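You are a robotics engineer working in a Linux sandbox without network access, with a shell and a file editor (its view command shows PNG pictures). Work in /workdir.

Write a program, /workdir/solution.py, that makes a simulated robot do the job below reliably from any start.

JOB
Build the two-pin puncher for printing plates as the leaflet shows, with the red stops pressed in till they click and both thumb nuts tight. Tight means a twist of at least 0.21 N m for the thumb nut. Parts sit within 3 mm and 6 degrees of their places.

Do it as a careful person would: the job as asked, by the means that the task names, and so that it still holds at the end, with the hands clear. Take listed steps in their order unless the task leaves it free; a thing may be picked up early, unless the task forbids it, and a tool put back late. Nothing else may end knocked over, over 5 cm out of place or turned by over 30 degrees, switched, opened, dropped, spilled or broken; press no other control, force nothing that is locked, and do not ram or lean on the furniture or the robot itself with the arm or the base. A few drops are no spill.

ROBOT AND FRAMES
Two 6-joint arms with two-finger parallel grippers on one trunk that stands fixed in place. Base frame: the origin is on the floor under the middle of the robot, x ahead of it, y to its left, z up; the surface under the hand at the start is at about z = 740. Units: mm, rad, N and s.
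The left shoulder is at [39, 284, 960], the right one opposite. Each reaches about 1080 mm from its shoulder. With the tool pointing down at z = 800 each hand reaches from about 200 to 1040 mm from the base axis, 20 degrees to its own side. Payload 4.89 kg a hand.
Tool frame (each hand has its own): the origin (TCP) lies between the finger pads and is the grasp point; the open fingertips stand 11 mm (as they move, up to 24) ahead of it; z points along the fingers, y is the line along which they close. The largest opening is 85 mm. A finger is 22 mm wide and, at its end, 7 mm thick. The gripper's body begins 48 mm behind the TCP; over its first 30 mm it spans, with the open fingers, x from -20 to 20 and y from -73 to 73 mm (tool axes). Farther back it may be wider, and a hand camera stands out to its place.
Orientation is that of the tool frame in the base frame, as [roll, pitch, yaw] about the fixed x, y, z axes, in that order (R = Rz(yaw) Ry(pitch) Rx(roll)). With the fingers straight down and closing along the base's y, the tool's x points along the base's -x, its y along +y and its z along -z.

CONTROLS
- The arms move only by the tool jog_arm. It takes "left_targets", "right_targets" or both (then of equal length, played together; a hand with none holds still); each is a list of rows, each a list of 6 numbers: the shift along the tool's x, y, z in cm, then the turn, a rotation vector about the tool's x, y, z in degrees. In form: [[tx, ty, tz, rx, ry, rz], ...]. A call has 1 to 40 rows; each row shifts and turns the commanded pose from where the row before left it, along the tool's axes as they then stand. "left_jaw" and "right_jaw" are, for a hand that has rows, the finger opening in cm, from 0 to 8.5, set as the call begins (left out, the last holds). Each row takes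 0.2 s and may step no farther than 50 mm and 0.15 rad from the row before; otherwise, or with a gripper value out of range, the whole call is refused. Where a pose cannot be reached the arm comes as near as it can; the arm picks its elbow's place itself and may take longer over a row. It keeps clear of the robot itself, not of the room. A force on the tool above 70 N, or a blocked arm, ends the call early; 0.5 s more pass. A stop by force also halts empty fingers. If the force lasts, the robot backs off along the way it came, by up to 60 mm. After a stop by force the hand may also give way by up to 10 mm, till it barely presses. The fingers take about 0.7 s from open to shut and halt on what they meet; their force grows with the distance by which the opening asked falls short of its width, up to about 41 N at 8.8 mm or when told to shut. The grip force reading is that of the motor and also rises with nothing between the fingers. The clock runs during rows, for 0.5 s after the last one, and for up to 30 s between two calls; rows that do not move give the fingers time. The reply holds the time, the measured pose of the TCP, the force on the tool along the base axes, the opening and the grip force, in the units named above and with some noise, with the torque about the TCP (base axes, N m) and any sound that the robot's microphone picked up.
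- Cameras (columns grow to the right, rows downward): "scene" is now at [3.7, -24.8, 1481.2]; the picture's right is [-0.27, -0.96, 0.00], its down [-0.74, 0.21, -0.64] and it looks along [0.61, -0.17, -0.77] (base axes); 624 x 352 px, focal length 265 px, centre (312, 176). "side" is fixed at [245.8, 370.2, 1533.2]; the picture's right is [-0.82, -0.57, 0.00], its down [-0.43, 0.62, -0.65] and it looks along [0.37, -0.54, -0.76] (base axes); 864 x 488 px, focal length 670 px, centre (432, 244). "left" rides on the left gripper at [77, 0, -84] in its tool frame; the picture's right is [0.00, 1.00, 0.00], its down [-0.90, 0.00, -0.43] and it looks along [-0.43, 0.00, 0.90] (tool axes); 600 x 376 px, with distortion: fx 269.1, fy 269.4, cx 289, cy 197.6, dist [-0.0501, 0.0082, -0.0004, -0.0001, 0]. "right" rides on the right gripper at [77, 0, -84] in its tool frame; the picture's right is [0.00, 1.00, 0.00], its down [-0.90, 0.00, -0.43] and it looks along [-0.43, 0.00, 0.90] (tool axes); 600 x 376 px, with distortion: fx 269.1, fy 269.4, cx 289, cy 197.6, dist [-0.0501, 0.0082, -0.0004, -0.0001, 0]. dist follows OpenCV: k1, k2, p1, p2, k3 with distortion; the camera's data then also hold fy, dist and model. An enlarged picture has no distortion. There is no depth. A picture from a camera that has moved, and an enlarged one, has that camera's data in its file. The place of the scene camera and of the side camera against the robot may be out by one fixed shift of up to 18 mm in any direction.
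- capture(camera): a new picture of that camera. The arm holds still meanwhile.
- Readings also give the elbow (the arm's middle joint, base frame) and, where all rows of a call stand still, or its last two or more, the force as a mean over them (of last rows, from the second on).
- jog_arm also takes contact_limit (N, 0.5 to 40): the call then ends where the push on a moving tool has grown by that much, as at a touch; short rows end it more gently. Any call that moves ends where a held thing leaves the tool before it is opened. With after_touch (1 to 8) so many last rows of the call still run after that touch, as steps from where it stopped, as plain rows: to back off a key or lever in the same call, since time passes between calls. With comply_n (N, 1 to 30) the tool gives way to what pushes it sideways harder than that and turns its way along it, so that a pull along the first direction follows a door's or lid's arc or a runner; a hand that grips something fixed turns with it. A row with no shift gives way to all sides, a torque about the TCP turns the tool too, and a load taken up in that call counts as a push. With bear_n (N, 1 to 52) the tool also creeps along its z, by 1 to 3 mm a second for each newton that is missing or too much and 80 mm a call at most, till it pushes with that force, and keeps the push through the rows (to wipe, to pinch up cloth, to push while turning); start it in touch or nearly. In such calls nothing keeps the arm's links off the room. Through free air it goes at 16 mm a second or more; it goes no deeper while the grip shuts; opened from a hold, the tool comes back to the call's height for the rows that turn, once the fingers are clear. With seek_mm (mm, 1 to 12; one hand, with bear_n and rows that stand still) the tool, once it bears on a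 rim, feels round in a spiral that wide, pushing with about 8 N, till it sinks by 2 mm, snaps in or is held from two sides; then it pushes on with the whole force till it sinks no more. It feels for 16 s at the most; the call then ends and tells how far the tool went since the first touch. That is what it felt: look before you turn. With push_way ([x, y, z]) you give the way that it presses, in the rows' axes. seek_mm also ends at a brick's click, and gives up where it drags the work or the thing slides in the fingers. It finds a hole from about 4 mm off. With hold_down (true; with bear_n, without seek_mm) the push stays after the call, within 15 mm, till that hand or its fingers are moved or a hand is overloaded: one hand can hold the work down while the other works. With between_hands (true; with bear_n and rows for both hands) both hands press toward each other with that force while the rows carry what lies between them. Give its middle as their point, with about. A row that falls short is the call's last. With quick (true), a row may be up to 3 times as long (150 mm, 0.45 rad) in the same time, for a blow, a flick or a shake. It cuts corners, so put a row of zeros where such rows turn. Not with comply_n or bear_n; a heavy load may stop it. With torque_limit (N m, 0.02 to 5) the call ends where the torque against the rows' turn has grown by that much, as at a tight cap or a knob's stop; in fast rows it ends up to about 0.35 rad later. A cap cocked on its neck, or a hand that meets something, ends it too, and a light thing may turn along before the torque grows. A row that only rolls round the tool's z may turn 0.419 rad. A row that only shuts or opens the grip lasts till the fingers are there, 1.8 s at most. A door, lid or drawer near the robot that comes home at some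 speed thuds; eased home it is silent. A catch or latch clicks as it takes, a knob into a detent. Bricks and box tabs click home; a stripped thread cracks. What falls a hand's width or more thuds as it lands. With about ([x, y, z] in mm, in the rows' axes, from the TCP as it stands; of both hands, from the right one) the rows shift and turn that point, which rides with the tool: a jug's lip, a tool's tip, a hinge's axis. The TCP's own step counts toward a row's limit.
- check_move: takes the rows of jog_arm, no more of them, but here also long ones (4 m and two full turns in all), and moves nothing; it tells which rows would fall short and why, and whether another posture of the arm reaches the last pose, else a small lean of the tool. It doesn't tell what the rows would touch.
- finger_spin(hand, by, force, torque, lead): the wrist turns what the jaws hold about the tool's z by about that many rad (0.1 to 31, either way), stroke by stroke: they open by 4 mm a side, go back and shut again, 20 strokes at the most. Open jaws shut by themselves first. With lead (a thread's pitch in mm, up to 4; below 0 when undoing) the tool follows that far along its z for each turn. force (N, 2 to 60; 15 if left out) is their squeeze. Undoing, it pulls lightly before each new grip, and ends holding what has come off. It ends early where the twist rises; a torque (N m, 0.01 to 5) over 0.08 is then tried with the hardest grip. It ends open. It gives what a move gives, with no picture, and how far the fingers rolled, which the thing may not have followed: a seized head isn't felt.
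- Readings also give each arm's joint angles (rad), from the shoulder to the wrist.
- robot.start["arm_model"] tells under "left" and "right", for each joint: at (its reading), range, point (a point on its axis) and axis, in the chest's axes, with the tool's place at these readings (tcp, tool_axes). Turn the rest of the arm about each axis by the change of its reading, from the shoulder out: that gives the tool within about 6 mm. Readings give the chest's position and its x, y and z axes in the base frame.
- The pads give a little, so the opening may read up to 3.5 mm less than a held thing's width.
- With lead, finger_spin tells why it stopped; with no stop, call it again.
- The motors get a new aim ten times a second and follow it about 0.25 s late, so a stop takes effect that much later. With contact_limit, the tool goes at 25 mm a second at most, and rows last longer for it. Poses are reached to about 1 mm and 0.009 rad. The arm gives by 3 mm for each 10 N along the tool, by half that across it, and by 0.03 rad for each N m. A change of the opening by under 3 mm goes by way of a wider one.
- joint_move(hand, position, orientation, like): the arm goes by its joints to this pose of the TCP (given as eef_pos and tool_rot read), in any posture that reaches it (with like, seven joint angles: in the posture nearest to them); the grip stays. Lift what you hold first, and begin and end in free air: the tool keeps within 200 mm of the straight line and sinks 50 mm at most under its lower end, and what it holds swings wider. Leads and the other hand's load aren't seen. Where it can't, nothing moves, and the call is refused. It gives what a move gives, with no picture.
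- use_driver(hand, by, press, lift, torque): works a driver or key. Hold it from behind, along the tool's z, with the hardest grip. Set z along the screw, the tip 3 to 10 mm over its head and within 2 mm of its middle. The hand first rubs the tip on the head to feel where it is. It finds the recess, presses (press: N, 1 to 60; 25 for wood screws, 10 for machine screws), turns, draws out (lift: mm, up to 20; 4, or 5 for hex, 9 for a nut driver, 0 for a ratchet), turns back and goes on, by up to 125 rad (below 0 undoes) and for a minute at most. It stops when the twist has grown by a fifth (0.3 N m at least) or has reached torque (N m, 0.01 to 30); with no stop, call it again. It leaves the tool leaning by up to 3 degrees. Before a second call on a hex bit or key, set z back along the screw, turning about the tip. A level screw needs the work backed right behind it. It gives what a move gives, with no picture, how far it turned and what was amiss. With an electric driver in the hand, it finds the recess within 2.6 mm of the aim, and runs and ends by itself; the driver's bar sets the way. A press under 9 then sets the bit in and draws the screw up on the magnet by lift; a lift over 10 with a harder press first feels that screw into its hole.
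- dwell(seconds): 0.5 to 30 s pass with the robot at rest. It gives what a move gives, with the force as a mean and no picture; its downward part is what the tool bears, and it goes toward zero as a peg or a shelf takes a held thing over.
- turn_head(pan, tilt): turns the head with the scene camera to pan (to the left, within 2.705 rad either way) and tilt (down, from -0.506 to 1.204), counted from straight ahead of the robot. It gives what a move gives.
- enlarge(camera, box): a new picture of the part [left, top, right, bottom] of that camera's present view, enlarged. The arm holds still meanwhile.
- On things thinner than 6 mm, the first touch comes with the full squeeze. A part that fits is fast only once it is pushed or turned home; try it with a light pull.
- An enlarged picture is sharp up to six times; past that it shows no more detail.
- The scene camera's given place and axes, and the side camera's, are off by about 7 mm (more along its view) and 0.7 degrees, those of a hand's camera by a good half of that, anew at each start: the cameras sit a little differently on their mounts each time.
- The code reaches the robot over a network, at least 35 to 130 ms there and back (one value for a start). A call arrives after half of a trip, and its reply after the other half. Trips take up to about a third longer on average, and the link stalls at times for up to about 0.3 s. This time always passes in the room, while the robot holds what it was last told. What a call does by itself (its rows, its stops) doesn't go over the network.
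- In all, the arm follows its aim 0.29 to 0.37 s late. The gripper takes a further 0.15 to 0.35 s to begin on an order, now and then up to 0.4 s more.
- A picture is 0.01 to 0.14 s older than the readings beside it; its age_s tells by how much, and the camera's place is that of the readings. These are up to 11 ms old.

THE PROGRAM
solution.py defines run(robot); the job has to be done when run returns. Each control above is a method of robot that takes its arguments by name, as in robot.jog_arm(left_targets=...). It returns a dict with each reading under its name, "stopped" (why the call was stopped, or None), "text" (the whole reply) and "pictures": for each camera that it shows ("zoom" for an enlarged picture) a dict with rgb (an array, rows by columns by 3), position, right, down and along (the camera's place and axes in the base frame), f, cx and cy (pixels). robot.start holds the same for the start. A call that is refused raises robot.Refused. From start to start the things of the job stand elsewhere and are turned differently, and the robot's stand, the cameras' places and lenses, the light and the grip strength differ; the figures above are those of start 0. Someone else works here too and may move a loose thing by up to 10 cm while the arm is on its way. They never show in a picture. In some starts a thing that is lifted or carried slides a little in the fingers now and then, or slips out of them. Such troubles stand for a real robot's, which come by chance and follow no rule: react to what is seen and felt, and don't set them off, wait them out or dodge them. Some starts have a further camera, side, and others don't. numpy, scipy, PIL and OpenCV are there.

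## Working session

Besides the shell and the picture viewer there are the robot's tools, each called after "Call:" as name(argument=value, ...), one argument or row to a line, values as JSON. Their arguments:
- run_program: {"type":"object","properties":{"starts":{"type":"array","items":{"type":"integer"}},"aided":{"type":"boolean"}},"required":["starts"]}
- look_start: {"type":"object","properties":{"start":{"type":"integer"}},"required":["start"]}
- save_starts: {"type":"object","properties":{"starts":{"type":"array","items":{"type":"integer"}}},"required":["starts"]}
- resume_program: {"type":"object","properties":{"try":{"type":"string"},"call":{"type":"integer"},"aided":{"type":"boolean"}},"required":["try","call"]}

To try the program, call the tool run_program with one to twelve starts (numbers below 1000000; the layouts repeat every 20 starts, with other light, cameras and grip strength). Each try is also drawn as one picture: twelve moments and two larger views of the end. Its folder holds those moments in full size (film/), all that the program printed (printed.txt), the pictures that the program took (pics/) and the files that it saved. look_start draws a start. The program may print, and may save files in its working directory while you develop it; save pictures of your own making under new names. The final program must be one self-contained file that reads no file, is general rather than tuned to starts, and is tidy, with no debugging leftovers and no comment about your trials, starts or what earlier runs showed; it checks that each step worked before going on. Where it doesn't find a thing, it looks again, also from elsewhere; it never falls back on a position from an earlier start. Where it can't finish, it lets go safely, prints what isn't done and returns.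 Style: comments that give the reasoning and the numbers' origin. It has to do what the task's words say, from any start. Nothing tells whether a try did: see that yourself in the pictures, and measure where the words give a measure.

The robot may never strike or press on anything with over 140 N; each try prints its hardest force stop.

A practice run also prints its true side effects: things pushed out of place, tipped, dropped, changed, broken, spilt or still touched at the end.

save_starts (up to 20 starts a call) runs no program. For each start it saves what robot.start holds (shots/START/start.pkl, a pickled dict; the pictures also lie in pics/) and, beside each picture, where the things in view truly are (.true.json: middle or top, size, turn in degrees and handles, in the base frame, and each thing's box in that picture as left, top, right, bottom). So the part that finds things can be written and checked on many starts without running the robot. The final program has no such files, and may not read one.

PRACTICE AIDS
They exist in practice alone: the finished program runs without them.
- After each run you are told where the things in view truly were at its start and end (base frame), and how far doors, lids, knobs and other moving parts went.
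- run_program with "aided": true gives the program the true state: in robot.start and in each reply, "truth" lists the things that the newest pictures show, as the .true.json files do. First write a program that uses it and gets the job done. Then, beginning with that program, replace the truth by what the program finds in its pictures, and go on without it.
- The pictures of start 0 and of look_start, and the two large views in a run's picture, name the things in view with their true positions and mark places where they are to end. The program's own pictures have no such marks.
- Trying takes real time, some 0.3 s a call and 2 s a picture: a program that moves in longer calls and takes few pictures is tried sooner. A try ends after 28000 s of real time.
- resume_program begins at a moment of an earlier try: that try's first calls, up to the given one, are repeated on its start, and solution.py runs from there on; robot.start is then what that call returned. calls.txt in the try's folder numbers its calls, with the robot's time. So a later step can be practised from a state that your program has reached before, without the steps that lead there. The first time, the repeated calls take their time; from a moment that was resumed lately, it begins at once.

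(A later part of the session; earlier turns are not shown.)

```bash
cd /workdir && ls -la src src_018 dev && wc -l src/*.py && cat build.sh
```

```text
dev:
total 268
drwxr-xr-x  2 agent agent  4096 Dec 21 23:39 .
drwxr-xr-x 10 agent agent  4096 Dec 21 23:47 ..
-rw-r--r--  1 agent agent  2802 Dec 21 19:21 base.py
-rw-r--r--  1 agent agent   760 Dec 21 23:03 brief.py
-rw-r--r--  1 agent agent  5008 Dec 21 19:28 cal0.py
-rw-r--r--  1 agent agent   325 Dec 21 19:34 cal3.pkl
-rw-r--r--  1 agent agent 85684 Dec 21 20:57 cols.pkl
-rw-r--r--  1 agent agent  1544 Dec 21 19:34 dims.py
-rw-r--r--  1 agent agent  3287 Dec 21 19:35 dims2.py
-rw-r--r--  1 agent agent  1032 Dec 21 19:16 e1.py
-rw-r--r--  1 agent agent  1363 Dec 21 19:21 e2.py
-rw-r--r--  1 agent agent   944 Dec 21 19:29 e3.py
-rw-r--r--  1 agent agent   713 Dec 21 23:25 f1.py
-rw-r--r--  1 agent agent  2574 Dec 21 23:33 f2.py
-rw-r--r--  1 agent agent  1520 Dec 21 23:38 f3.py
-rw-r--r--  1 agent agent   617 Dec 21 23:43 f4.py
-rw-r--r--  1 agent agent  2332 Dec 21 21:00 lib.py
-rwxr-xr-x  1 agent agent   251 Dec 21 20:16 log.sh
-rw-r--r--  1 agent agent  5125 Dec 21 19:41 m1.py
-rw-r--r--  1 agent agent   714 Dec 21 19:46 m2.py
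-rw-r--r--  1 agent agent  6383 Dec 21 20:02 m3.py
-rw-r--r--  1 agent agent  1044 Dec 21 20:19 m4.py
-rw-r--r--  1 agent agent  1219 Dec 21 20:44 m5.py
-rw-r--r--  1 agent agent  1005 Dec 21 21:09 m6.py
-rw-r--r--  1 agent agent  2757 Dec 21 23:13 m9.py
-rw-r--r--  1 agent agent   548 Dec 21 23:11 mock.py
-rw-r--r--  1 agent agent   457 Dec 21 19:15 mont.py
-rw-r--r--  1 agent agent  6692 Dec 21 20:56 mounts.pkl
-rw-r--r--  1 agent agent   656 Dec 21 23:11 p1.py
-rw-r--r--  1 agent agent  1022 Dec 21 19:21 reach.py
-rw-r--r--  1 agent agent  1322 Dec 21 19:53 reach2.py
-rw-r--r--  1 agent agent   562 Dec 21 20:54 s1.py
-rw-r--r--  1 agent agent   818 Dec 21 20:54 s2.py
-rw-r--r--  1 agent agent  1902 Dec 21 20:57 s3.py
-rw-r--r--  1 agent agent  1161 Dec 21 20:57 s4.py
-rw-r--r--  1 agent agent   521 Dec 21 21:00 s5.py
-rw-r--r--  1 agent agent  1525 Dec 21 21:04 s6.py
-rw-r--r--  1 agent agent  1278 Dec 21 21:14 s7.py
-rw-r--r--  1 agent agent   979 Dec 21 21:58 s8.py
-rw-r--r--  1 agent agent   409 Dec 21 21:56 show.py
-rw-r--r--  1 agent agent   172 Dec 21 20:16 t1.py
-rw-r--r--  1 agent agent  1143 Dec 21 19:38 t_cal.py
-rw-r--r--  1 agent agent   484 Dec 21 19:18 v1.py

src:
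total 108
drwxr-xr-x  2 agent agent  4096 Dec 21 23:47 .
drwxr-xr-x 10 agent agent  4096 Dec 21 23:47 ..
-rw-r--r--  1 agent agent  1944 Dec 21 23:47 10_geom.py
-rw-r--r--  1 agent agent  1270 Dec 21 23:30 15_debug.py
-rw-r--r--  1 agent agent  5548 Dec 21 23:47 20_shape.py
-rw-r--r--  1 agent agent  3438 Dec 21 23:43 25_parts.py
-rw-r--r--  1 agent agent 11238 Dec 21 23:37 30_view.py
-rw-r--r--  1 agent agent 10184 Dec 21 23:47 40_hand.py
-rw-r--r--  1 agent agent  2183 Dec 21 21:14 50_calib.py
-rw-r--r--  1 agent agent  3011 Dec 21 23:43 55_find.py
-rw-r--r--  1 agent agent  6831 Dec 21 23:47 56_fallen.py
-rw-r--r--  1 agent agent  4549 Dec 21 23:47 57_room.py
-rw-r--r--  1 agent agent  2363 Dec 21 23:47 58_load.py
-rw-r--r--  1 agent agent 14873 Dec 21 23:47 60_bench.py
-rw-r--r--  1 agent agent  9793 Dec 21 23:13 70_job.py

src_018:
total 100
drwxr-xr-x  2 agent agent  4096 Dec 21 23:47 .
drwxr-xr-x 10 agent agent  4096 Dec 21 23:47 ..
-rw-r--r--  1 agent agent  1901 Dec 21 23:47 10_geom.py
-rw-r--r--  1 agent agent  1270 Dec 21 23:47 15_debug.py
-rw-r--r--  1 agent agent  5381 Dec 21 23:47 20_shape.py
-rw-r--r--  1 agent agent  3438 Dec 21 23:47 25_parts.py
-rw-r--r--  1 agent agent 11238 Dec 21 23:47 30_view.py
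-rw-r--r--  1 agent agent 10018 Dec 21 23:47 40_hand.py
-rw-r--r--  1 agent agent  2183 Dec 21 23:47 50_calib.py
-rw-r--r--  1 agent agent  3011 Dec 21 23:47 55_find.py
-rw-r--r--  1 agent agent  5726 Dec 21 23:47 56_fallen.py
-rw-r--r--  1 agent agent  3103 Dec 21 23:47 57_room.py
-rw-r--r--  1 agent agent  2097 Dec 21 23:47 58_load.py
-rw-r--r--  1 agent agent  8415 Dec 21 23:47 60_bench.py
-rw-r--r--  1 agent agent  9793 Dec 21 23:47 70_job.py
   88 src/10_geom.py
   19 src/15_debug.py
  121 src/20_shape.py
   59 src/25_parts.py
  234 src/30_view.py
  225 src/40_hand.py
   45 src/50_calib.py
   59 src/55_find.py
  120 src/56_fallen.py
   93 src/57_room.py
   45 src/58_load.py
  280 src/60_bench.py
  205 src/70_job.py
 1593 total
#!/bin/sh
# ./build.sh [extra file]: the whole program, plus an experiment that may replace run()
cd /workdir
cat src/*.py "$@" > solution.py
python3 -m py_compile solution.py
```

```bash
cd /workdir && cat src/00*.py src/10_geom.py src/15_debug.py src/20_shape.py src/25_parts.py 2>/dev/null
```

```text
import itertools
from functools import cached_property, lru_cache
from typing import NamedTuple

import cv2
import numpy as np
from scipy.ndimage import maximum_filter1d
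from scipy.spatial.transform import Rotation

# ------------------------------------------------------------------ poses
# A pose is a 4x4 matrix; lengths are in mm, angles in rad.

EX, EY, EZ = np.eye(3)


def pose(position=(0, 0, 0), rotvec=(0, 0, 0)):
    T = np.eye(4)
    T[:3, :3] = Rotation.from_rotvec(np.array(rotvec, float)).as_matrix()
    T[:3, 3] = position
    return T


def upright(position, yaw=0.0):
    return pose(position, (0, 0, yaw))


HALF_TURN = upright((0, 0, 0), np.pi)


def inv(T):
    return np.linalg.inv(T)


def apply(T, points):
    return np.asarray(points, float) @ T[:3, :3].T + T[:3, 3]


def shifted(T, by):
    return pose(by) @ T


def twisted(T, twist):
    """T after a shift and a turn about its own origin, both in outer axes."""
    out = pose(rotvec=twist[3:]) @ T
    out[:3, 3] = T[:3, 3] + twist[:3]
    return out


def turn_between(A, B):
    """The rotation vector, in outer axes, that takes A's axes to B's."""
    return Rotation.from_matrix(B[:3, :3] @ A[:3, :3].T).as_rotvec()


def yaw_of(T):
    return np.arctan2(T[1, 0], T[0, 0])


def wrap(angle):
    return (angle + np.pi) % (2 * np.pi) - np.pi


def norm(v):
    return np.sqrt(np.einsum('...i,...i', v, v))


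def unit(v):
    return v / np.maximum(norm(v), 1e-9)[..., None]


def grid(*axes):
    return np.array(list(itertools.product(*axes)), float)


def tilt_of(T):
    return np.arccos(np.clip(T[2, 2], -1, 1))


def flat_distance(A, B):
    return norm(A[:2, 3] - B[:2, 3])


def hand_down(position, yaw=0.0, lean=0.0):
    """Tool pose with the fingers down and the camera looking along `yaw`.

    A positive lean swings the fingertips forward, the way the camera looks.
    """
    return upright(position, yaw) @ pose(rotvec=(0, np.pi - lean, 0))


# DEBUG-BEGIN
import pickle
np.set_printoptions(precision=2, suppress=True, linewidth=200)
DBG = []; CALLS = [0]; TRUTHS = []
def note(*words):
    with open('trace.txt', 'a') as f: print(*words, file=f)
def trace(hand, control, args):
    CALLS[0] += 1
    r = hand.reply
    a = ' '.join(f'{len(v)}r' if 'targets' in k else f'{k.split("_")[-1]}={v:.3g}' for k, v in args.items() if k not in ('push_way', 'hand'))
    tail = r['text'].split('head pan, tilt')[-1].split('\n')[1:]
    note(f"  #{CALLS[0]} t{r['t']:.0f} {hand.side[0]} {control[:3]} {a} -> {np.array(hand.read('eef_pos'))} e{np.round(hand.tcp[:3,3]-hand.aim[:3,3],1)} w{hand.opening} g{hand.read('finger_force'):.0f} F{np.round(hand.read('contact_force'))}", ' | '.join(t[:130].replace("the force on the tool changed by as much as was asked; the commanded pose now lies on the row's line", 'TOUCH') for t in tail))
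def trace_view(hand, reply):
    pic = reply['pictures']['zoom']; TRUTHS.append(reply.get('truth') or [])
    CALLS[0] += 1
    pickle.dump(dict(pic={k: v for k, v in pic.items() if k != 'rgb'}, tcp=hand.tcp, mount=hand.mount, side=hand.side, green=hand.green, opening=hand.opening, truth=reply.get('truth')), open(f'v{CALLS[0]:03d}.pkl', 'wb'))
    note(f'  #{CALLS[0]} pic')
# DEBUG-END

# ----------------------------------------------------------------- shapes

def circle(x, y, z, r):
    a = np.linspace(0, 2 * np.pi, int(np.clip(6 * r, 20, 64)), endpoint=False)
    ring = np.c_[np.cos(a), np.sin(a), 0 * a]
    return r * ring + (x, y, z), np.cross(EZ, ring)


def line(a, b):
    a, b = np.array(a, float), np.array(b, float)
    n = int(np.clip(norm(b - a) / 1.2, 3, 60))
    t = (np.arange(n)[:, None] + 0.5) / n
    return a + t * (b - a), np.tile(unit(b - a), (n, 1))


class Shape:
    """A part as boxes, posts and holes, with its origin at its foot.

    box: (half x, half y, bottom, top)
    post: (x, y, radius, bottom, top, chamfer)
    hole: (x, y, radius, height of its mouth, chamfer)
    The first post, or else the box, is what the fingers hold.
    """

    def __init__(self, boxes=(), posts=(), holes=()):
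        self.boxes, self.posts, self.holes = boxes, posts, holes
        self.height = max([b[3] for b in boxes] + [p[4] for p in posts])
        self.radius = max([np.hypot(*b[:2]) for b in boxes] + [p[2] for p in posts])
        self.waist = EZ * np.mean(posts[0][3:5] if posts else boxes[0][2:])
        # `face` is the height of the widest top face; `core` are points well inside the part.
        if boxes:
            hx, hy, bottom, self.face = boxes[0]
            self.core = grid(hx * np.linspace(-0.9, 0.9, 8), (-hy / 2, hy / 2), [(bottom + self.face) / 2])
        else:
            hx = hy = self.radius
            self.face = max(p[4] for p in posts if p[2] == self.radius)
            self.core = circle(*self.waist, 0.65 * self.radius)[0][::2]
        self.corners = grid((-hx, hx), (-hy, hy), (0, self.height))
        self.hulls = [grid((-a, a), (-b, b), ends) for a, b, *ends in boxes]
        self.hulls += [np.vstack([circle(x, y, z, r)[0] for z in ends]) for x, y, r, *ends, _ in posts]

    def lowest(self, T):
        return apply(T, np.vstack(self.hulls))[:, 2].min()

    def highest(self, T):
        return apply(T, np.vstack(self.hulls))[:, 2].max()

    def flipped(self, T):
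        return T @ pose(self.height * EZ, np.pi * EX)

    def resting(self, T, spot):
        """The pose, turned like T, with the waist over `spot` and the lowest point level with it."""
        return shifted(T, spot - np.r_[apply(T, self.waist)[:2], self.lowest(T)])

    def outline(self, eye):
        """Points on the edges as seen from `eye`, and their directions.

        The third result says where to test whether each point is hidden: a
        hole's inner edge lies inside the solid, so its mouth stands for it.
        """
        edges, lift = [], []
        for hx, hy, z0, z1 in self.boxes:
            corners = [(hx, hy), (-hx, hy), (-hx, -hy), (hx, -hy)]
            for a, b in zip(corners, corners[1:] + corners[:1]):
                edges += [line((*a, z), (*b, z)) for z in (z0, z1)]
        for x, y, r, z0, z1, c in self.posts:
            edges += [circle(x, y, z0 + c, r), circle(x, y, z1 - c, r)]
            if c:
                edges += [circle(x, y, z1, r - c)]
            away = np.hypot(eye[0] - x, eye[1] - y)
            if away > 2 * r:
                for side in (1, -1):
                    a = np.arctan2(eye[1] - y, eye[0] - x) + side * np.arccos(r / away)
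                    at = (x + r * np.cos(a), y + r * np.sin(a))
                    edges.append(line((*at, z0 + c), (*at, z1 - c)))
        lift += [0] * len(edges)
        for x, y, r, z, c in self.holes:
            mouth, inward = (z, -c) if eye[2] > 0 else (0, c)
            edges.append(circle(x, y, mouth, r + c))
            lift.append(0)
            if c:
                edges.append(circle(x, y, mouth + inward, r))
                lift.append(-inward)
        points, ways = (np.vstack(e) for e in zip(*edges))
        lift = np.repeat(lift, [len(e[0]) for e in edges])
        return points, ways, points + lift[:, None] * EZ

    def hides(self, points, eye, grown=-0.15):
        """Whether the solid, grown by so much, stands between eye and points."""
        ray = eye - points
        ray[abs(ray) < 1e-9] = 1e-9

        def slab(axis, low, high):
            t = (np.array([[low - grown], [high + grown]]) - points[:, axis]) / ray[:, axis]
            return t.min(0), t.max(0)

        def tube(x, y, r):
            p, d = points[:, :2] - (x, y), ray[:, :2]
            a, b, c = (d * d).sum(1), (p * d).sum(1), (p * p).sum(1) - (r + grown) ** 2
            root = np.sqrt(np.maximum(b * b - a * c, 0))
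            return (-b - root) / a, (-b + root) / a

        solids = [[slab(0, -hx, hx), slab(1, -hy, hy), slab(2, z0, z1)]
                  for hx, hy, z0, z1 in self.boxes]
        for x, y, r, z0, z1, c in self.posts:
            solids += [[tube(x, y, r), slab(2, z0 + c, z1 - c)],
                       [tube(x, y, r - c), slab(2, z0, z1)]]
        hidden = np.zeros(len(points), bool)
        for spans in solids:
            enter, leave = np.max([s[0] for s in spans], 0), np.min([s[1] for s in spans], 0)
            hidden |= np.maximum(enter, 0) < np.minimum(leave, 1)
        return hidden

    def distance(self, points):
        """How far points lie from the solid; below 0 inside it."""
        x, y, z = np.transpose(points)
        gaps = [(abs(x) - hx, abs(y) - hy, np.maximum(z0 - z, z - z1)) for hx, hy, z0, z1 in self.boxes]
        gaps += [(np.hypot(x - px, y - py) - r, np.maximum(z0 - z, z - z1)) for px, py, r, z0, z1, _ in self.posts]
        return np.min([norm(np.maximum(g, 0).T) + np.minimum(np.max(g, 0), 0) for g in gaps], 0)


# -------------------------------------------------------------- the parts
# All sizes were measured in close pictures of the kit, the seats by touch.

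TABLE = 740.0
AREA = np.array([(150, -800), (1100, 800)])  # corners of the table's part that the arms reach


def pair(x, y, *rest):
    return [(x, y, *rest), (-x, y, *rest)]


class Kind(NamedTuple):
    name: str
    shape: Shape
    colour: str            # of its widest face, as colour_masks names it
    least: float           # score in `sweep`, midway between the part's and its look-alikes'
    seats: list = []       # where its foot belongs, in the base's frame
    rise: float = 0.0      # how far over the seat it meets its hole or stud
    width: float = 0.0     # where it is gripped
    tips: float = 0.0      # height of the fingertips over its foot
    turns: tuple = tuple(np.radians(range(0, 360, 15)))  # the hand's yaws that fit it
    ground: str = 'table'  # the colour round it at the start
    foot: float = TABLE    # the height that it stands on at the start


BASE = Kind('base', Shape(boxes=[(125, 50, 0, 20)], posts=pair(95, 17, 4, 18, 61, 1.1),
                          holes=pair(50, -12, 10.4, 20, 0.8) + pair(22, 14, 3.3, 20, 0.8)),
            'blue', 0.33)
DIE = Kind('die', Shape(posts=[(0, 0, 10, 0, 21.2, 0.75)], holes=[(0, 0, 3.3, 21.2, 0.75)]),
           'black', 0.4, pair(50, -12, 10), rise=10, width=20, tips=12.7)
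STOP = Kind('red stop', Shape(posts=[(0, 0, 6.9, 7.5, 20.5, 0.2), (0, 0, 3, 0, 8.5, 0)]),
            'red', 0.4, pair(22, 14, 12.5), rise=7.5, width=14, tips=10.5, ground='wood', foot=TABLE + 30.5)
SPACER = Kind('spacer', Shape(posts=[(0, 0, 10.5, 0, 15, 0.6)], holes=[(0, 0, 4.4, 15, 0.65)]),
              'white', 0.33, pair(95, 17, 20), rise=41, width=21, tips=3)
PLATE = Kind('guide plate', Shape(boxes=[(110, 28, 0, 13)],
                                  holes=pair(95, 16, 4.4, 13, 0.7) + pair(50, -13, 9.2, 13, 0.7)),
             'white', 0.45, [(0, 1, 35)], rise=26, width=56, tips=2.5, turns=(0, np.pi))
NUT = Kind('thumb nut', Shape(posts=[(0, 0, 14, 5, 14, 0.6), (0, 0, 8, 0, 6, 0)], holes=[(0, 0, 4.4, 14, 0.6)]),
           'brass', 0.3, pair(95, 17, 48), rise=13, width=28, tips=4)
SPRING = Kind('spring', Shape(posts=[(0, 0, 8.1, 1.4, 22.3, 0), (0, 0, 8.8, 22.3, 23.7, 0), (0, 0, 8.8, 0, 1.4, 0)],
                              holes=[(0, 0, 4.2, 23.7, 0)]),
              'yellow', 0.22, pair(50, -12, 43), rise=5, width=17.6, tips=7)
PIN = Kind('pin', Shape(posts=[(0, 0, 8, 30.3, 43, 0.5), (0, 0, 3.15, 0, 31.5, 0.7), (0, 0, 4, 41.8, 51.8, 0.9)]),
           'grey', 0.48, pair(50, -12, 36.4), rise=30.3, width=16, tips=32)
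BAR = Kind('press bar', Shape(boxes=[(68, 12, 0, 13)], posts=[(0, 0, 19.7, 24.5, 37, 1.3), (0, 0, 8, 12, 25, 0)],
                              holes=pair(50, 0, 4.7, 13, 0)),
           'blue', 0.42, [(0, -12, 79.4)], rise=9, width=40, tips=22, turns=(np.pi / 2, -np.pi / 2))
# The wooden block in which the stops stand at first, with holes 40 mm apart.
BLOCK = Shape(boxes=[(80, 20, 0, 38)], holes=pair(20, 0, 3.3, 38, 0) + pair(60, 0, 3.3, 38, 0))

LEAFLET_ORDER = [DIE, STOP, SPACER, PLATE, NUT, SPRING, PIN, BAR]
# The surest first: a spring could pass for a nut and a die for a pin, not the other way round.
SEARCH_ORDER = [PLATE, BAR, STOP, DIE, SPRING, SPACER, NUT, PIN]
EITHER_END_UP = [DIE, SPACER, SPRING]


def body_of(kind):
    return [(kind.shape, np.eye(4))]
```

```bash
cd /workdir && cat src/30_view.py src/40_hand.py src/50_calib.py
```

```text
# ------------------------------------------------------ pictures and fits
# A "body" is a list of (shape, pose in the body's frame).

def tint_and_light(rgb):
    """The tint, as log(green / red) and log(green / blue), which shadows leave alone."""
    level = np.log(cv2.GaussianBlur(rgb.astype(np.float32), (0, 0), 1) + 6)
    return level[..., 1:2] - level[..., ::2], level[..., 1]


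def table_tint(rgb):
    """The green table's tint for one camera, from a wide picture that it fills."""
    tint = tint_and_light(rgb)[0].reshape(-1, 2)
    return np.median(tint[(tint.min(1) > 0.02) & (tint.sum(1) > 0.12)], 0)


def colour_masks(rgb, green):
    """Sort the pixels by colour.

    Colours are counted from the table's, which takes out the camera's cast and
    exposure. The middles were measured on the parts; the table itself scatters
    by 0.02, and anything grey lies 0.2 from it.
    """
    tint, light = tint_and_light(rgb)
    tint = tint - green
    table, grey = norm(tint) < 0.075, norm(tint - (-0.14, -0.15)) < 0.11
    light = light - np.median(light[table] if table.any() else light)
    masks = {'table': table,
             'grey': grey,
             'black': grey & (light < -0.1),
             'white': grey & (light > 0.15),
             'blue': norm(tint - (-0.03, -0.29)) < 0.08,
             'wood': norm(tint - (-0.43, 0.24)) < 0.16,
             'red': (tint[..., 0] < -0.7) & (abs(tint[..., 1]) < 0.25),
             'yellow': (tint[..., 1] > 0.45) | (tint[..., 1] > 0.1) & (tint[..., 0] > -0.28) & (light > 0.2)}
    # Seen from straight above, a nut glares white.
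    masks['brass'] = masks['yellow'] | masks['white'] & (light > 0.35)
    return masks


class View:
    """One enlarged, and so undistorted, picture with its camera's pose."""

    def __init__(self, picture, tcp, mount, green):
        self.rgb, self.f, self.tcp, self.green = picture['rgb'], picture['f'], tcp, green
        self.place(mount)
        self.centre = np.array([picture['cx'], picture['cy']]) - 0.5
        self.size = np.array(self.rgb.shape[1::-1])

    @cached_property
    def colours(self):
        return colour_masks(self.rgb, self.green)

    @property
    @lru_cache(4)  # they are large, so only the last few views keep theirs
    def gradients(self):
        # The root lifts the dark tones, where the die and the base have their edges.
        smooth = cv2.GaussianBlur(16 * np.sqrt(self.rgb.astype(np.float32) + 8), (0, 0), 1)
        return [cv2.Sobel(smooth, -1, *d, scale=1 / 8) for d in ((1, 0), (0, 1))]

    def steepness(self):
        return np.hypot(*map(norm, self.gradients))

    @cached_property
    def faint(self):
        """The least slope that is an edge; most of any picture is plain, so its median is the grain."""
        return max(1.0, 3 * np.median(self.steepness()))

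    def place(self, mount):
        self.mount, self.camera = mount, self.tcp @ mount
        self.eye = self.camera[:3, 3]

    def reduced(self, by):
        cx, cy = by * (self.centre + 0.5)
        rgb = cv2.resize(self.rgb, None, fx=by, fy=by, interpolation=cv2.INTER_AREA)
        return View({'rgb': rgb, 'f': by * self.f, 'cx': cx, 'cy': cy}, self.tcp, self.mount, self.green)

    def project(self, points):
        q = apply(inv(self.camera), points)
        return self.f * q[..., :2] / np.maximum(q[..., 2:], 1) + self.centre

    def on_level(self, uv, z):
        """Where the rays through pixels meet the level z."""
        xy = (np.asarray(uv, float) - self.centre) / self.f
        ray = np.concatenate([xy, np.ones_like(xy[..., :1])], -1) @ self.camera[:3, :3].T
        return self.eye + ray * (z - self.eye[2]) / np.minimum(ray[..., 2:], -1e-3)

    def spread(self, image, corner, cell, shape):
        """An image of this view's size, laid out on a level grid that begins at `corner`."""
        q = apply(inv(self.camera), corner + cell * np.array([EY, EX, 0 * EZ]))
        K = np.array([[self.f, 0, self.centre[0]], [0, self.f, self.centre[1]], [0, 0, 1]])
        return cv2.warpPerspective(image.astype(np.float32), K @ np.c_[q[0] - q[2], q[1] - q[2], q[2]], shape[::-1],
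                                   flags=cv2.WARP_INVERSE_MAP | cv2.INTER_LINEAR)

    def inside(self, uv, border=2):
        return ((uv >= border) & (uv < self.size - border - 1)).all(-1)

    def pixels_per_mm(self, point):
        return self.f / max(apply(inv(self.camera), point)[2], 1)

    @staticmethod
    def sample(image, uv):
        uv = np.atleast_2d(uv).astype(np.float32)
        grid = uv if uv.ndim == 3 else uv[None]
        out = cv2.remap(image, grid[..., 0], grid[..., 1], cv2.INTER_LINEAR,
                        borderMode=cv2.BORDER_REPLICATE)
        return out if uv.ndim == 3 else out[0]

    def hidden(self, points, solids, grown=-0.15):
        hidden = np.zeros(len(points), bool)
        for shape, T in solids:
            hidden |= shape.hides(apply(inv(T), points), apply(inv(T), self.eye), grown)
        return hidden

    def edges(self, body, T, cover=()):
        """The body's visible edge points, their pixels and their normals there."""
        solids = [(shape, T @ L) for shape, L in body]
        found = []
        for shape, S in solids:
            points, ways, tests = shape.outline(apply(inv(S), self.eye))
            found.append((apply(S, points), ways @ S[:3, :3].T, apply(S, tests)))
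        points, ways, tests = (np.vstack(a) for a in zip(*found))
        uv = self.project(points)
        seen = self.inside(uv) & ~self.hidden(tests, solids) & ~self.hidden(tests, cover, 0.5)
        along = unit(self.project(points + 0.1 * ways) - uv)
        return points[seen], uv[seen], np.c_[-along[:, 1], along[:, 0]][seen]

    def away_from_edges(self, solids, by):
        """An image that is 0 within `by` mm of the solids' edges and 1 elsewhere."""
        image = np.ones(self.rgb.shape[:2], np.float32)
        for shape, T in solids:
            if self.inside(self.project(T[:3, 3]), -self.size).all():
                scale = self.pixels_per_mm(T[:3, 3])
                _, uv, normals = self.edges([(shape, np.eye(4))], T, [s for s in solids if s[1] is not T])
                along = (2 if shape.boxes else 0.6) * scale * normals[:, ::-1] * (1, -1)
                strokes = np.round(np.stack([uv - along, uv + along], 1)).astype(np.int32)
                cv2.polylines(image, list(strokes), False, 0, int(np.ceil(2 * by * scale)))
        return image

    def silhouette(self, hulls, grown):
        """A mask of what convex clouds of points cover, and `grown` mm more."""
        mask = np.zeros(self.rgb.shape[:2], np.uint8)
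        for hull in hulls:
            uv = self.project(hull)
            if self.inside(uv, -150).any():
                outline = cv2.convexHull(np.round(uv).astype(np.int32))
                cv2.fillConvexPoly(mask, outline, 1)
                cv2.polylines(mask, [outline], True, 1, int(np.clip(2 * grown * self.pixels_per_mm(hull[0]), 1, 50)))
        return mask > 0

    def slope(self, uv, normals):
        """The change of colour across each edge, at a row of pixels per edge."""
        nx, ny = normals.T[..., None, None].astype(np.float32)
        gx, gy = (self.sample(gradient, uv) for gradient in self.gradients)
        return norm(gx * nx + gy * ny)

    def nearest_edges(self, uv, normals, reach):
        """How far along each normal the best edge lies; NaN where there is none."""
        if not len(uv):
            return np.zeros(0)
        steps = np.arange(-reach - 0.5, reach + 0.51, 0.5)
        g = self.slope(uv[:, None] + steps[:, None] * normals[:, None], normals)
        mid = g[:, 1:-1]
        peak = (mid > g[:, :-2]) & (mid >= g[:, 2:]) & (mid > self.faint)
        merit = peak * np.minimum(mid, 4 * self.faint) * np.exp(-(steps[1:-1] / reach) ** 2)
        i, row = merit.argmax(1) + 1, np.arange(len(uv))
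        a, b, c = g[row, i - 1], g[row, i], g[row, i + 1]
        offset = steps[i] + 0.25 * (a - c) / np.minimum(a - 2 * b + c, -1e-6)
        return np.where(peak.any(1), offset, np.nan)

    def best_shift(self, uv, normals, reach):
        """The shift of an outline, in pixels, that lays it on the most edges."""
        pick = slice(None, None, max(1, len(uv) // 250))
        uv, normals, best = uv[pick], normals[pick], np.zeros(2)
        step = max(1.0, reach / 24)
        for span, by in ((reach, step), (step, step / 3)):
            axis = np.arange(-span, span + by / 2, by)
            shifts = best + np.stack(np.meshgrid(axis, axis), -1).reshape(-1, 2)
            g = self.slope(uv[:, None] + shifts, normals)
            merit = (g / (g + 3 * self.faint)).mean(0)
            best = shifts[merit.argmax()]
        return best, merit.max()


ON_TABLE = np.eye(6)[[0, 1, 5]]
SLIDE_FLAT = np.eye(6)[:2]
SLIDE = np.eye(6)[:3]


def robust_step(J, miss, scale):
    """Solve J step = miss, with little heed to rows that are off by more than `scale`."""
    step = np.zeros(J.shape[1])
    for _ in range(8):
        w = 1 / (1 + ((miss - J @ step) / scale) ** 2)
        step = np.linalg.solve(J.T @ (w[:, None] * J) + 0.02 * np.eye(len(step)), J.T @ (w * miss))
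    return step


def fit_edges(views, edges, T, freedoms, search, widest):
    """Move a thing along the given twists till its `edges(view, T)` lie on the pictures'.

    With `search` (mm) it first tries all places that far along the first two
    twists. Returns the pose and the share of the edges that the pictures show,
    in the direction where that is least: a plate's long sides alone don't tell
    where it is.
    """
    def match(view, reach):
        scale = view.pixels_per_mm(T[:3, 3])
        points, uv, normals = edges(view, T)
        moved = [view.project(points + 1e-3 * (t[:3] + np.cross(t[3:], points - T[:3, 3]))) for t in freedoms]
        J = ((np.array(moved) - view.project(points)) * normals).sum(-1).T * 1e3
        return J / scale, view.nearest_edges(uv, normals, max(1.5, reach * scale)) / scale, normals

    points, uv, normals = edges(views[0], T)
    if search and len(points) >= 12:
        shift, _ = views[0].best_shift(uv, normals, search * views[0].pixels_per_mm(T[:3, 3]))
        mid = points.mean(0)
        J = views[0].project(mid + freedoms[:2, :3]) - views[0].project(mid)
        T = shifted(T, np.linalg.solve(J.T, shift) @ freedoms[:2, :3])
    # The last reach is under a chamfer's width, so that its two edges aren't mixed up.
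    for reach in [r for r in (8.0, 5.0, 3.0, 2.0, 1.4, 1.0, 0.6, 0.4, 0.3) if r <= widest]:
        J, miss, normals = (np.concatenate(a) for a in zip(*(match(view, reach) for view in views)))
        seen = np.isfinite(miss)
        if seen.sum() < 12:
            return T, 0.0
        T = twisted(T, robust_step(J[seen], miss[seen], reach / 3) @ freedoms)
    shown, wanted = normals[seen].T @ normals[seen], normals.T @ normals + np.eye(2)
    return T, np.linalg.eigvals(np.linalg.solve(wanted, shown)).real.min()


def fit(view, body, T, freedoms, search=0.0, cover=()):
    """Fit a body that the `cover` solids may hide; a long one may be turned by 2 degrees."""
    widest = 5 if body[0][0].boxes else 2
    return fit_edges([view], lambda v, S: v.edges(body, S, cover), T, freedoms, search, widest)

# -------------------------------------------------------------- the hands

class Trouble(Exception):
    """A step didn't go as planned; the message says what was seen."""


def tip_lead(opening):
    """How far the fingertips stand ahead of the TCP (found by touching the table)."""
    return float(np.interp(opening, (0, 16, 30, 43, 56, 70, 85), (23.8, 24.1, 23.6, 22.2, 19.8, 16.2, 11)))


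def stated_mount():
    """The hand camera in the tool frame, as the robot's description gives it."""
    c, s = np.cos(np.radians(25.5)), np.sin(np.radians(25.5))
    mount = pose((77, 0, -84))
    mount[:3, :3] = np.array([[0, 1, 0], [-c, 0, -s], [-s, 0, c]]).T
    return mount


def rows_between(poses):
    moves = [inv(A) @ B for A, B in zip(poses, poses[1:])]
    return [[*(M[:3, 3] / 10).tolist(), *np.degrees(turn_between(np.eye(4), M)).tolist()] for M in moves]


class Hand:
    """One arm with its gripper and camera.

    Rows move the commanded pose, which no reading tells and which is truer than
    any one reading. So it is kept here as `aim`, with its variance as `doubt`.
    """

    STILL = [[0.0] * 6]

    def __init__(self, robot, side):
        self.robot, self.side, self.reply = robot, side, robot.start
        self.outward = 1 if side == 'left' else -1
        self.mount, self.calibrated = stated_mount(), False
        self.aim, self.doubt = self.tcp, 0.1
        self.load, self.heard, self.survey = None, '', []
        picture = robot.start['pictures'][side]
        self.frame = np.array(picture['rgb'].shape[1::-1])
        self.focal, self.middle = picture['f'], np.array([picture['cx'], picture['cy']])
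        self.green = table_tint(picture['rgb'])
        model = robot.start['arm_model'][side]
        p, across = np.array(model['point']), np.array(model['axis'][1])
        self.shoulder = p[0] + robot.start['chest position']
        self.stretch = norm(np.cross(p[3] - p[1], across)) + norm(np.cross(p[4] - p[3], across))
        self.wrist_aside = (p[5] - p[0]) @ across
        self.wrist_link = abs((p[6] - p[5]) @ model['axis'][5])
        self.wrist_to_tcp = abs((model['tcp'] - p[5]) @ model['axis'][6])

    # Readings

    def read(self, name):
        return self.reply[f'{self.side}_{name}']

    @property
    def tcp(self):
        return pose(self.read('eef_pos'), Rotation.from_euler('xyz', self.read('tool_rot')).as_rotvec())

    @property
    def opening(self):
        return self.read('grip_width')

    # Reach

    def heading(self, T):
        """The direction of the upright plane in which the arm works at this pose."""
        wrist = T[:3, 3] - self.wrist_to_tcp * T[:3, 2] - self.shoulder
        aside = np.clip(self.wrist_aside / norm(wrist[:2]), -1, 1)
        return np.arctan2(wrist[1], wrist[0]) - np.arcsin(aside)

    def yaw(self, T):
        """The hand's yaw, counted the way round that the last joint can go."""
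        return self.heading(T) + self.twist(T)

    def wrist(self, T):
        """Where the three joints of the wrist are at this pose, from the hand inward."""
        cos, sin = np.cos(self.heading(T)), np.sin(self.heading(T))
        out, up = unit(np.array([T[0, 2] * cos + T[1, 2] * sin, T[2, 2]]))
        links = [self.wrist_to_tcp * T[:3, 2], self.wrist_link * np.array([-up * cos, -up * sin, out]),
                 self.wrist_aside * np.array([-sin, cos, 0])]
        return T[:3, 3] - np.cumsum(links, 0)

    def twist(self, T):
        return wrap(np.arctan2(T[1, 1], T[0, 1]) - np.pi / 2 - self.heading(T))

    def spare_reach(self, T):
        """How many mm the arm has left at this pose; below 0 it can't get there."""
        span = norm(self.wrist(T)[2] - self.shoulder)
        # The last joint ends at 3.05 rad, and the elbow folds no closer than 130 mm.
        return self.stretch - span if abs(self.twist(T)) < 2.85 and span > 160 else -100.0

    def can_go(self, *goals):
        """Ask the robot, which also knows where it would run into itself."""
        path = self.way(goals, 60)
        rows = rows_between([self.aim] + path[::-(len(path) // 40 + 1)][::-1])
        return 'fall short' not in self.robot.check_move(**{f'{self.side}_targets': rows})['text']

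    # Moving

    def call(self, control, **arguments):
        self.reply = getattr(self.robot, control)(**arguments)
        if 'commanded pose is now the measured one' in (self.reply['stopped'] or ''):
            self.aim, self.doubt = self.tcp, 0.1
        trace(self, control, arguments)
        self.heard += self.reply.get('heard') or ''
        if self.load and ('left the tool' in (self.reply['stopped'] or '')
                          or self.opening < self.load.width / 2):
            lost, self.load = self.load, None
            self.aim, self.doubt = self.tcp, 1.0
            raise Trouble(f'the {lost.kind.name} slipped out of the {self.side} hand')
        return self.reply['stopped']

    def jog(self, rows, jaw=None, **options):
        if jaw is not None:
            options[f'{self.side}_jaw'] = float(np.clip(jaw / 10, 0, 8.5))
        return self.call('jog_arm', **{f'{self.side}_targets': rows}, **options)

    def between(self, A, B, step):
        """Poses from A to B, at most `step` mm and 0.14 rad apart."""
        spin = self.yaw(B) - self.yaw(A)
        tip = turn_between(A, pose(rotvec=spin * -EZ) @ B)
        way = B[:3, 3] - A[:3, 3]
        n = int(np.ceil(max(norm(way) / step, np.hypot(spin, norm(tip)) / 0.14, 1e-6)))
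        return [twisted(twisted(A, np.r_[way, tip] * t), np.r_[0, 0, 0, spin * t * EZ])
                for t in np.arange(1, n + 1) / n]

    def way(self, goals, step):
        """Poses through all the goals, with a rest at sharp corners, which the lagging arm would cut."""
        path, going = [self.aim], np.zeros(3)
        for goal in goals:
            if not np.allclose(goal, path[-1], atol=1e-4):
                before, going = going, unit(goal[:3, 3] - path[-1][:3, 3])
                rests = 1 if before.any() and before @ going < 0.6 else 0
                path += [path[-1]] * rests + self.between(path[-1], goal, step)
        return path[1:] + path[-1:]

    def follow(self, poses, jaw=None, **options):
        """Play one row for each pose; tells why the arm stopped, if it did."""
        start = self.aim
        for i in range(0, len(poses), 40):
            path = [self.aim] + poses[i:i + 40]
            self.aim = path[-1]
            stopped = self.jog(rows_between(path), jaw, **options)
            if stopped and "on the row's line" in stopped:
                self.aim = min(path, key=lambda T: norm(T[:3, 3] - self.tcp[:3, 3]))
                self.doubt += 0.05
            if stopped:
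                return stopped
        steps = norm(np.diff([T[:3, 3] for T in [start] + poses], axis=0))
        if steps.max() > 0.01 and 'contact_limit' not in options:
            self.correct_aim(steps[steps > 0.01][-1], steps.sum())

    def correct_aim(self, last_step, length):
        """Weigh the reading against the reckoned aim, as a Kalman filter does.

        The tool scatters about its aim by 0.45 mm after a row of 1 mm and by
        1 mm after a long one. Tool angles are read to 0.001 rad, which makes
        the reckoning less sure with each mm travelled.
        """
        miss = self.tcp[:3, 3] - self.aim[:3, 3]
        if norm(miss) > 7 or norm(turn_between(self.aim, self.tcp)) > 0.03:
            self.aim, self.doubt = self.tcp, 1.0
            return
        self.doubt += 0.005 + (0.001 * length) ** 2
        gain = self.doubt / (self.doubt + np.interp(last_step, (1, 20), (0.45, 1.0)) ** 2)
        self.aim, self.doubt = shifted(self.aim, gain * miss), (1 - gain) * self.doubt

    def go(self, *goals, step=40, jaw=None):
        """Go through free air, and wait till the arm is steady enough for a picture."""
        for _ in range(2):
            goal = goals[-1]
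            stopped = self.follow(self.way(goals, step) + [goal] * 2, jaw)
            miss = norm(self.tcp[:3, 3] - goal[:3, 3])
            if stopped or miss < 7:
                break
            goals = [goal]
        if stopped or miss > 8:
            raise Trouble(f'the {self.side} hand stopped {miss:.0f} mm short ({stopped})')

    def settle(self, goal, way=EZ):
        """Go to a pose with care: the last 4 mm in short rows, from the given side."""
        self.go(shifted(goal, 4 * way), step=20)
        for back in (2, 0):
            self.go(shifted(goal, back * way), step=1)

    def feel(self, goal, limit, step=1.0):
        """Go slowly toward a pose; true if a touch ended the move."""
        return bool(self.follow(self.way([goal], step), contact_limit=limit))

    def rise(self, by, step=5):
        self.go(shifted(self.aim, by * EZ), step=step)

    def set_jaw(self, opening):
        # The gripper begins up to 0.75 s late and then needs up to 0.7 s.
        self.jog(self.STILL * 6, opening)

    def seek(self, force, width):
        """Bear straight down and feel round for a hole."""
        way = (self.tcp[:3, :3].T @ -EZ).tolist()
        if not self.jog(self.STILL * 5, bear_n=force, push_way=way, seek_mm=width):
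            self.aim, self.doubt = self.tcp, 4.0

    # Seeing

    def look(self, points, margin=12.0):
        """An enlarged picture that takes in these points and `margin` mm around them."""
        q = apply(inv(self.tcp @ self.mount), np.atleast_2d(points))
        depth = np.maximum(q[:, 2:], 20)
        uv, pad = self.focal * q[:, :2] / depth + self.middle, self.focal * margin / depth
        low, high = (uv - pad).min(0), (uv + pad).max(0)
        # Past six times a picture shows no more detail.
        size = self.frame * np.clip(((high - low) / self.frame).max(), 1 / 6, 1)
        corner = np.clip((low + high - size) / 2, 0, self.frame - size)
        return self.enlarge([*corner, *(corner + size)])

    def enlarge(self, box):
        reply = self.robot.enlarge(camera=self.side, box=[int(round(b)) for b in box])
        # The place given with a picture is less true than the tool's reading.
        view = View(reply['pictures']['zoom'], self.tcp, self.mount, self.green)
        trace_view(self, reply)
        return view


def calibrate(views, mount, body, T, known):
    """Find how a camera truly sits on its hand, from pictures of one resting body.

    One mount and, unless it is `known`, one place of the body on the table have
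    to explain all the views. At first they disagree by many mm, so each is
    fitted on its own to learn which pixels show which edge. Returns the mount,
    the body's pose and the median miss in mm.
    """
    def varied(x):
        return mount @ pose(x[:3], x[3:6] / 300), T if known else twisted(T, x[6:] * (1, 1, 0.01) @ ON_TABLE)

    def misses(x):
        tried, S = varied(x)
        out = []
        for view, (points, uv, normals) in zip(views, matches):
            view.place(tried)
            out.append(((uv - view.project(apply(S, points))) * normals).sum(1)
                       / view.pixels_per_mm(S[:3, 3]))
        return np.concatenate(out)

    def merit(depth):
        for view in views:
            view.place(mount @ pose(depth * EZ))
        return sum(v.best_shift(*v.edges(body, T)[1:], 16 * v.pixels_per_mm(T[:3, 3]))[1] for v in views)

    # The camera is off most along its view, which changes the size of what it sees.
    mount = mount @ pose(max(np.arange(-15, 16, 3), key=merit) * EZ)
    for search, reach in ((16, 1.5), (6, 1.0), (0, 0.8), (0, 0.5), (0, 0.4), (0, 0.4)):
        matches = []
        for view in views:
            view.place(mount)
            S = T
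            if search:
                S = fit(view, body, S, ON_TABLE, search)[0]
                S = fit(view, body, S, np.eye(6)[[0, 1, 2, 5]])[0]
            points, uv, normals = view.edges(body, S)
            offset = view.nearest_edges(uv, normals, max(1.5, reach * view.pixels_per_mm(S[:3, 3])))
            ok = np.isfinite(offset)
            matches.append((apply(inv(S), points[ok]), (uv + offset[:, None] * normals)[ok], normals[ok]))
        for scale in (3 * reach, reach / 3) if search else (reach / 3,):
            miss = misses(np.zeros(9))
            J = np.array([miss - misses(0.01 * x) for x in np.eye(9)]).T / 0.01
            mount, T = varied(robust_step(J, miss, scale))
    return mount, T, np.median(abs(misses(np.zeros(9))))
```

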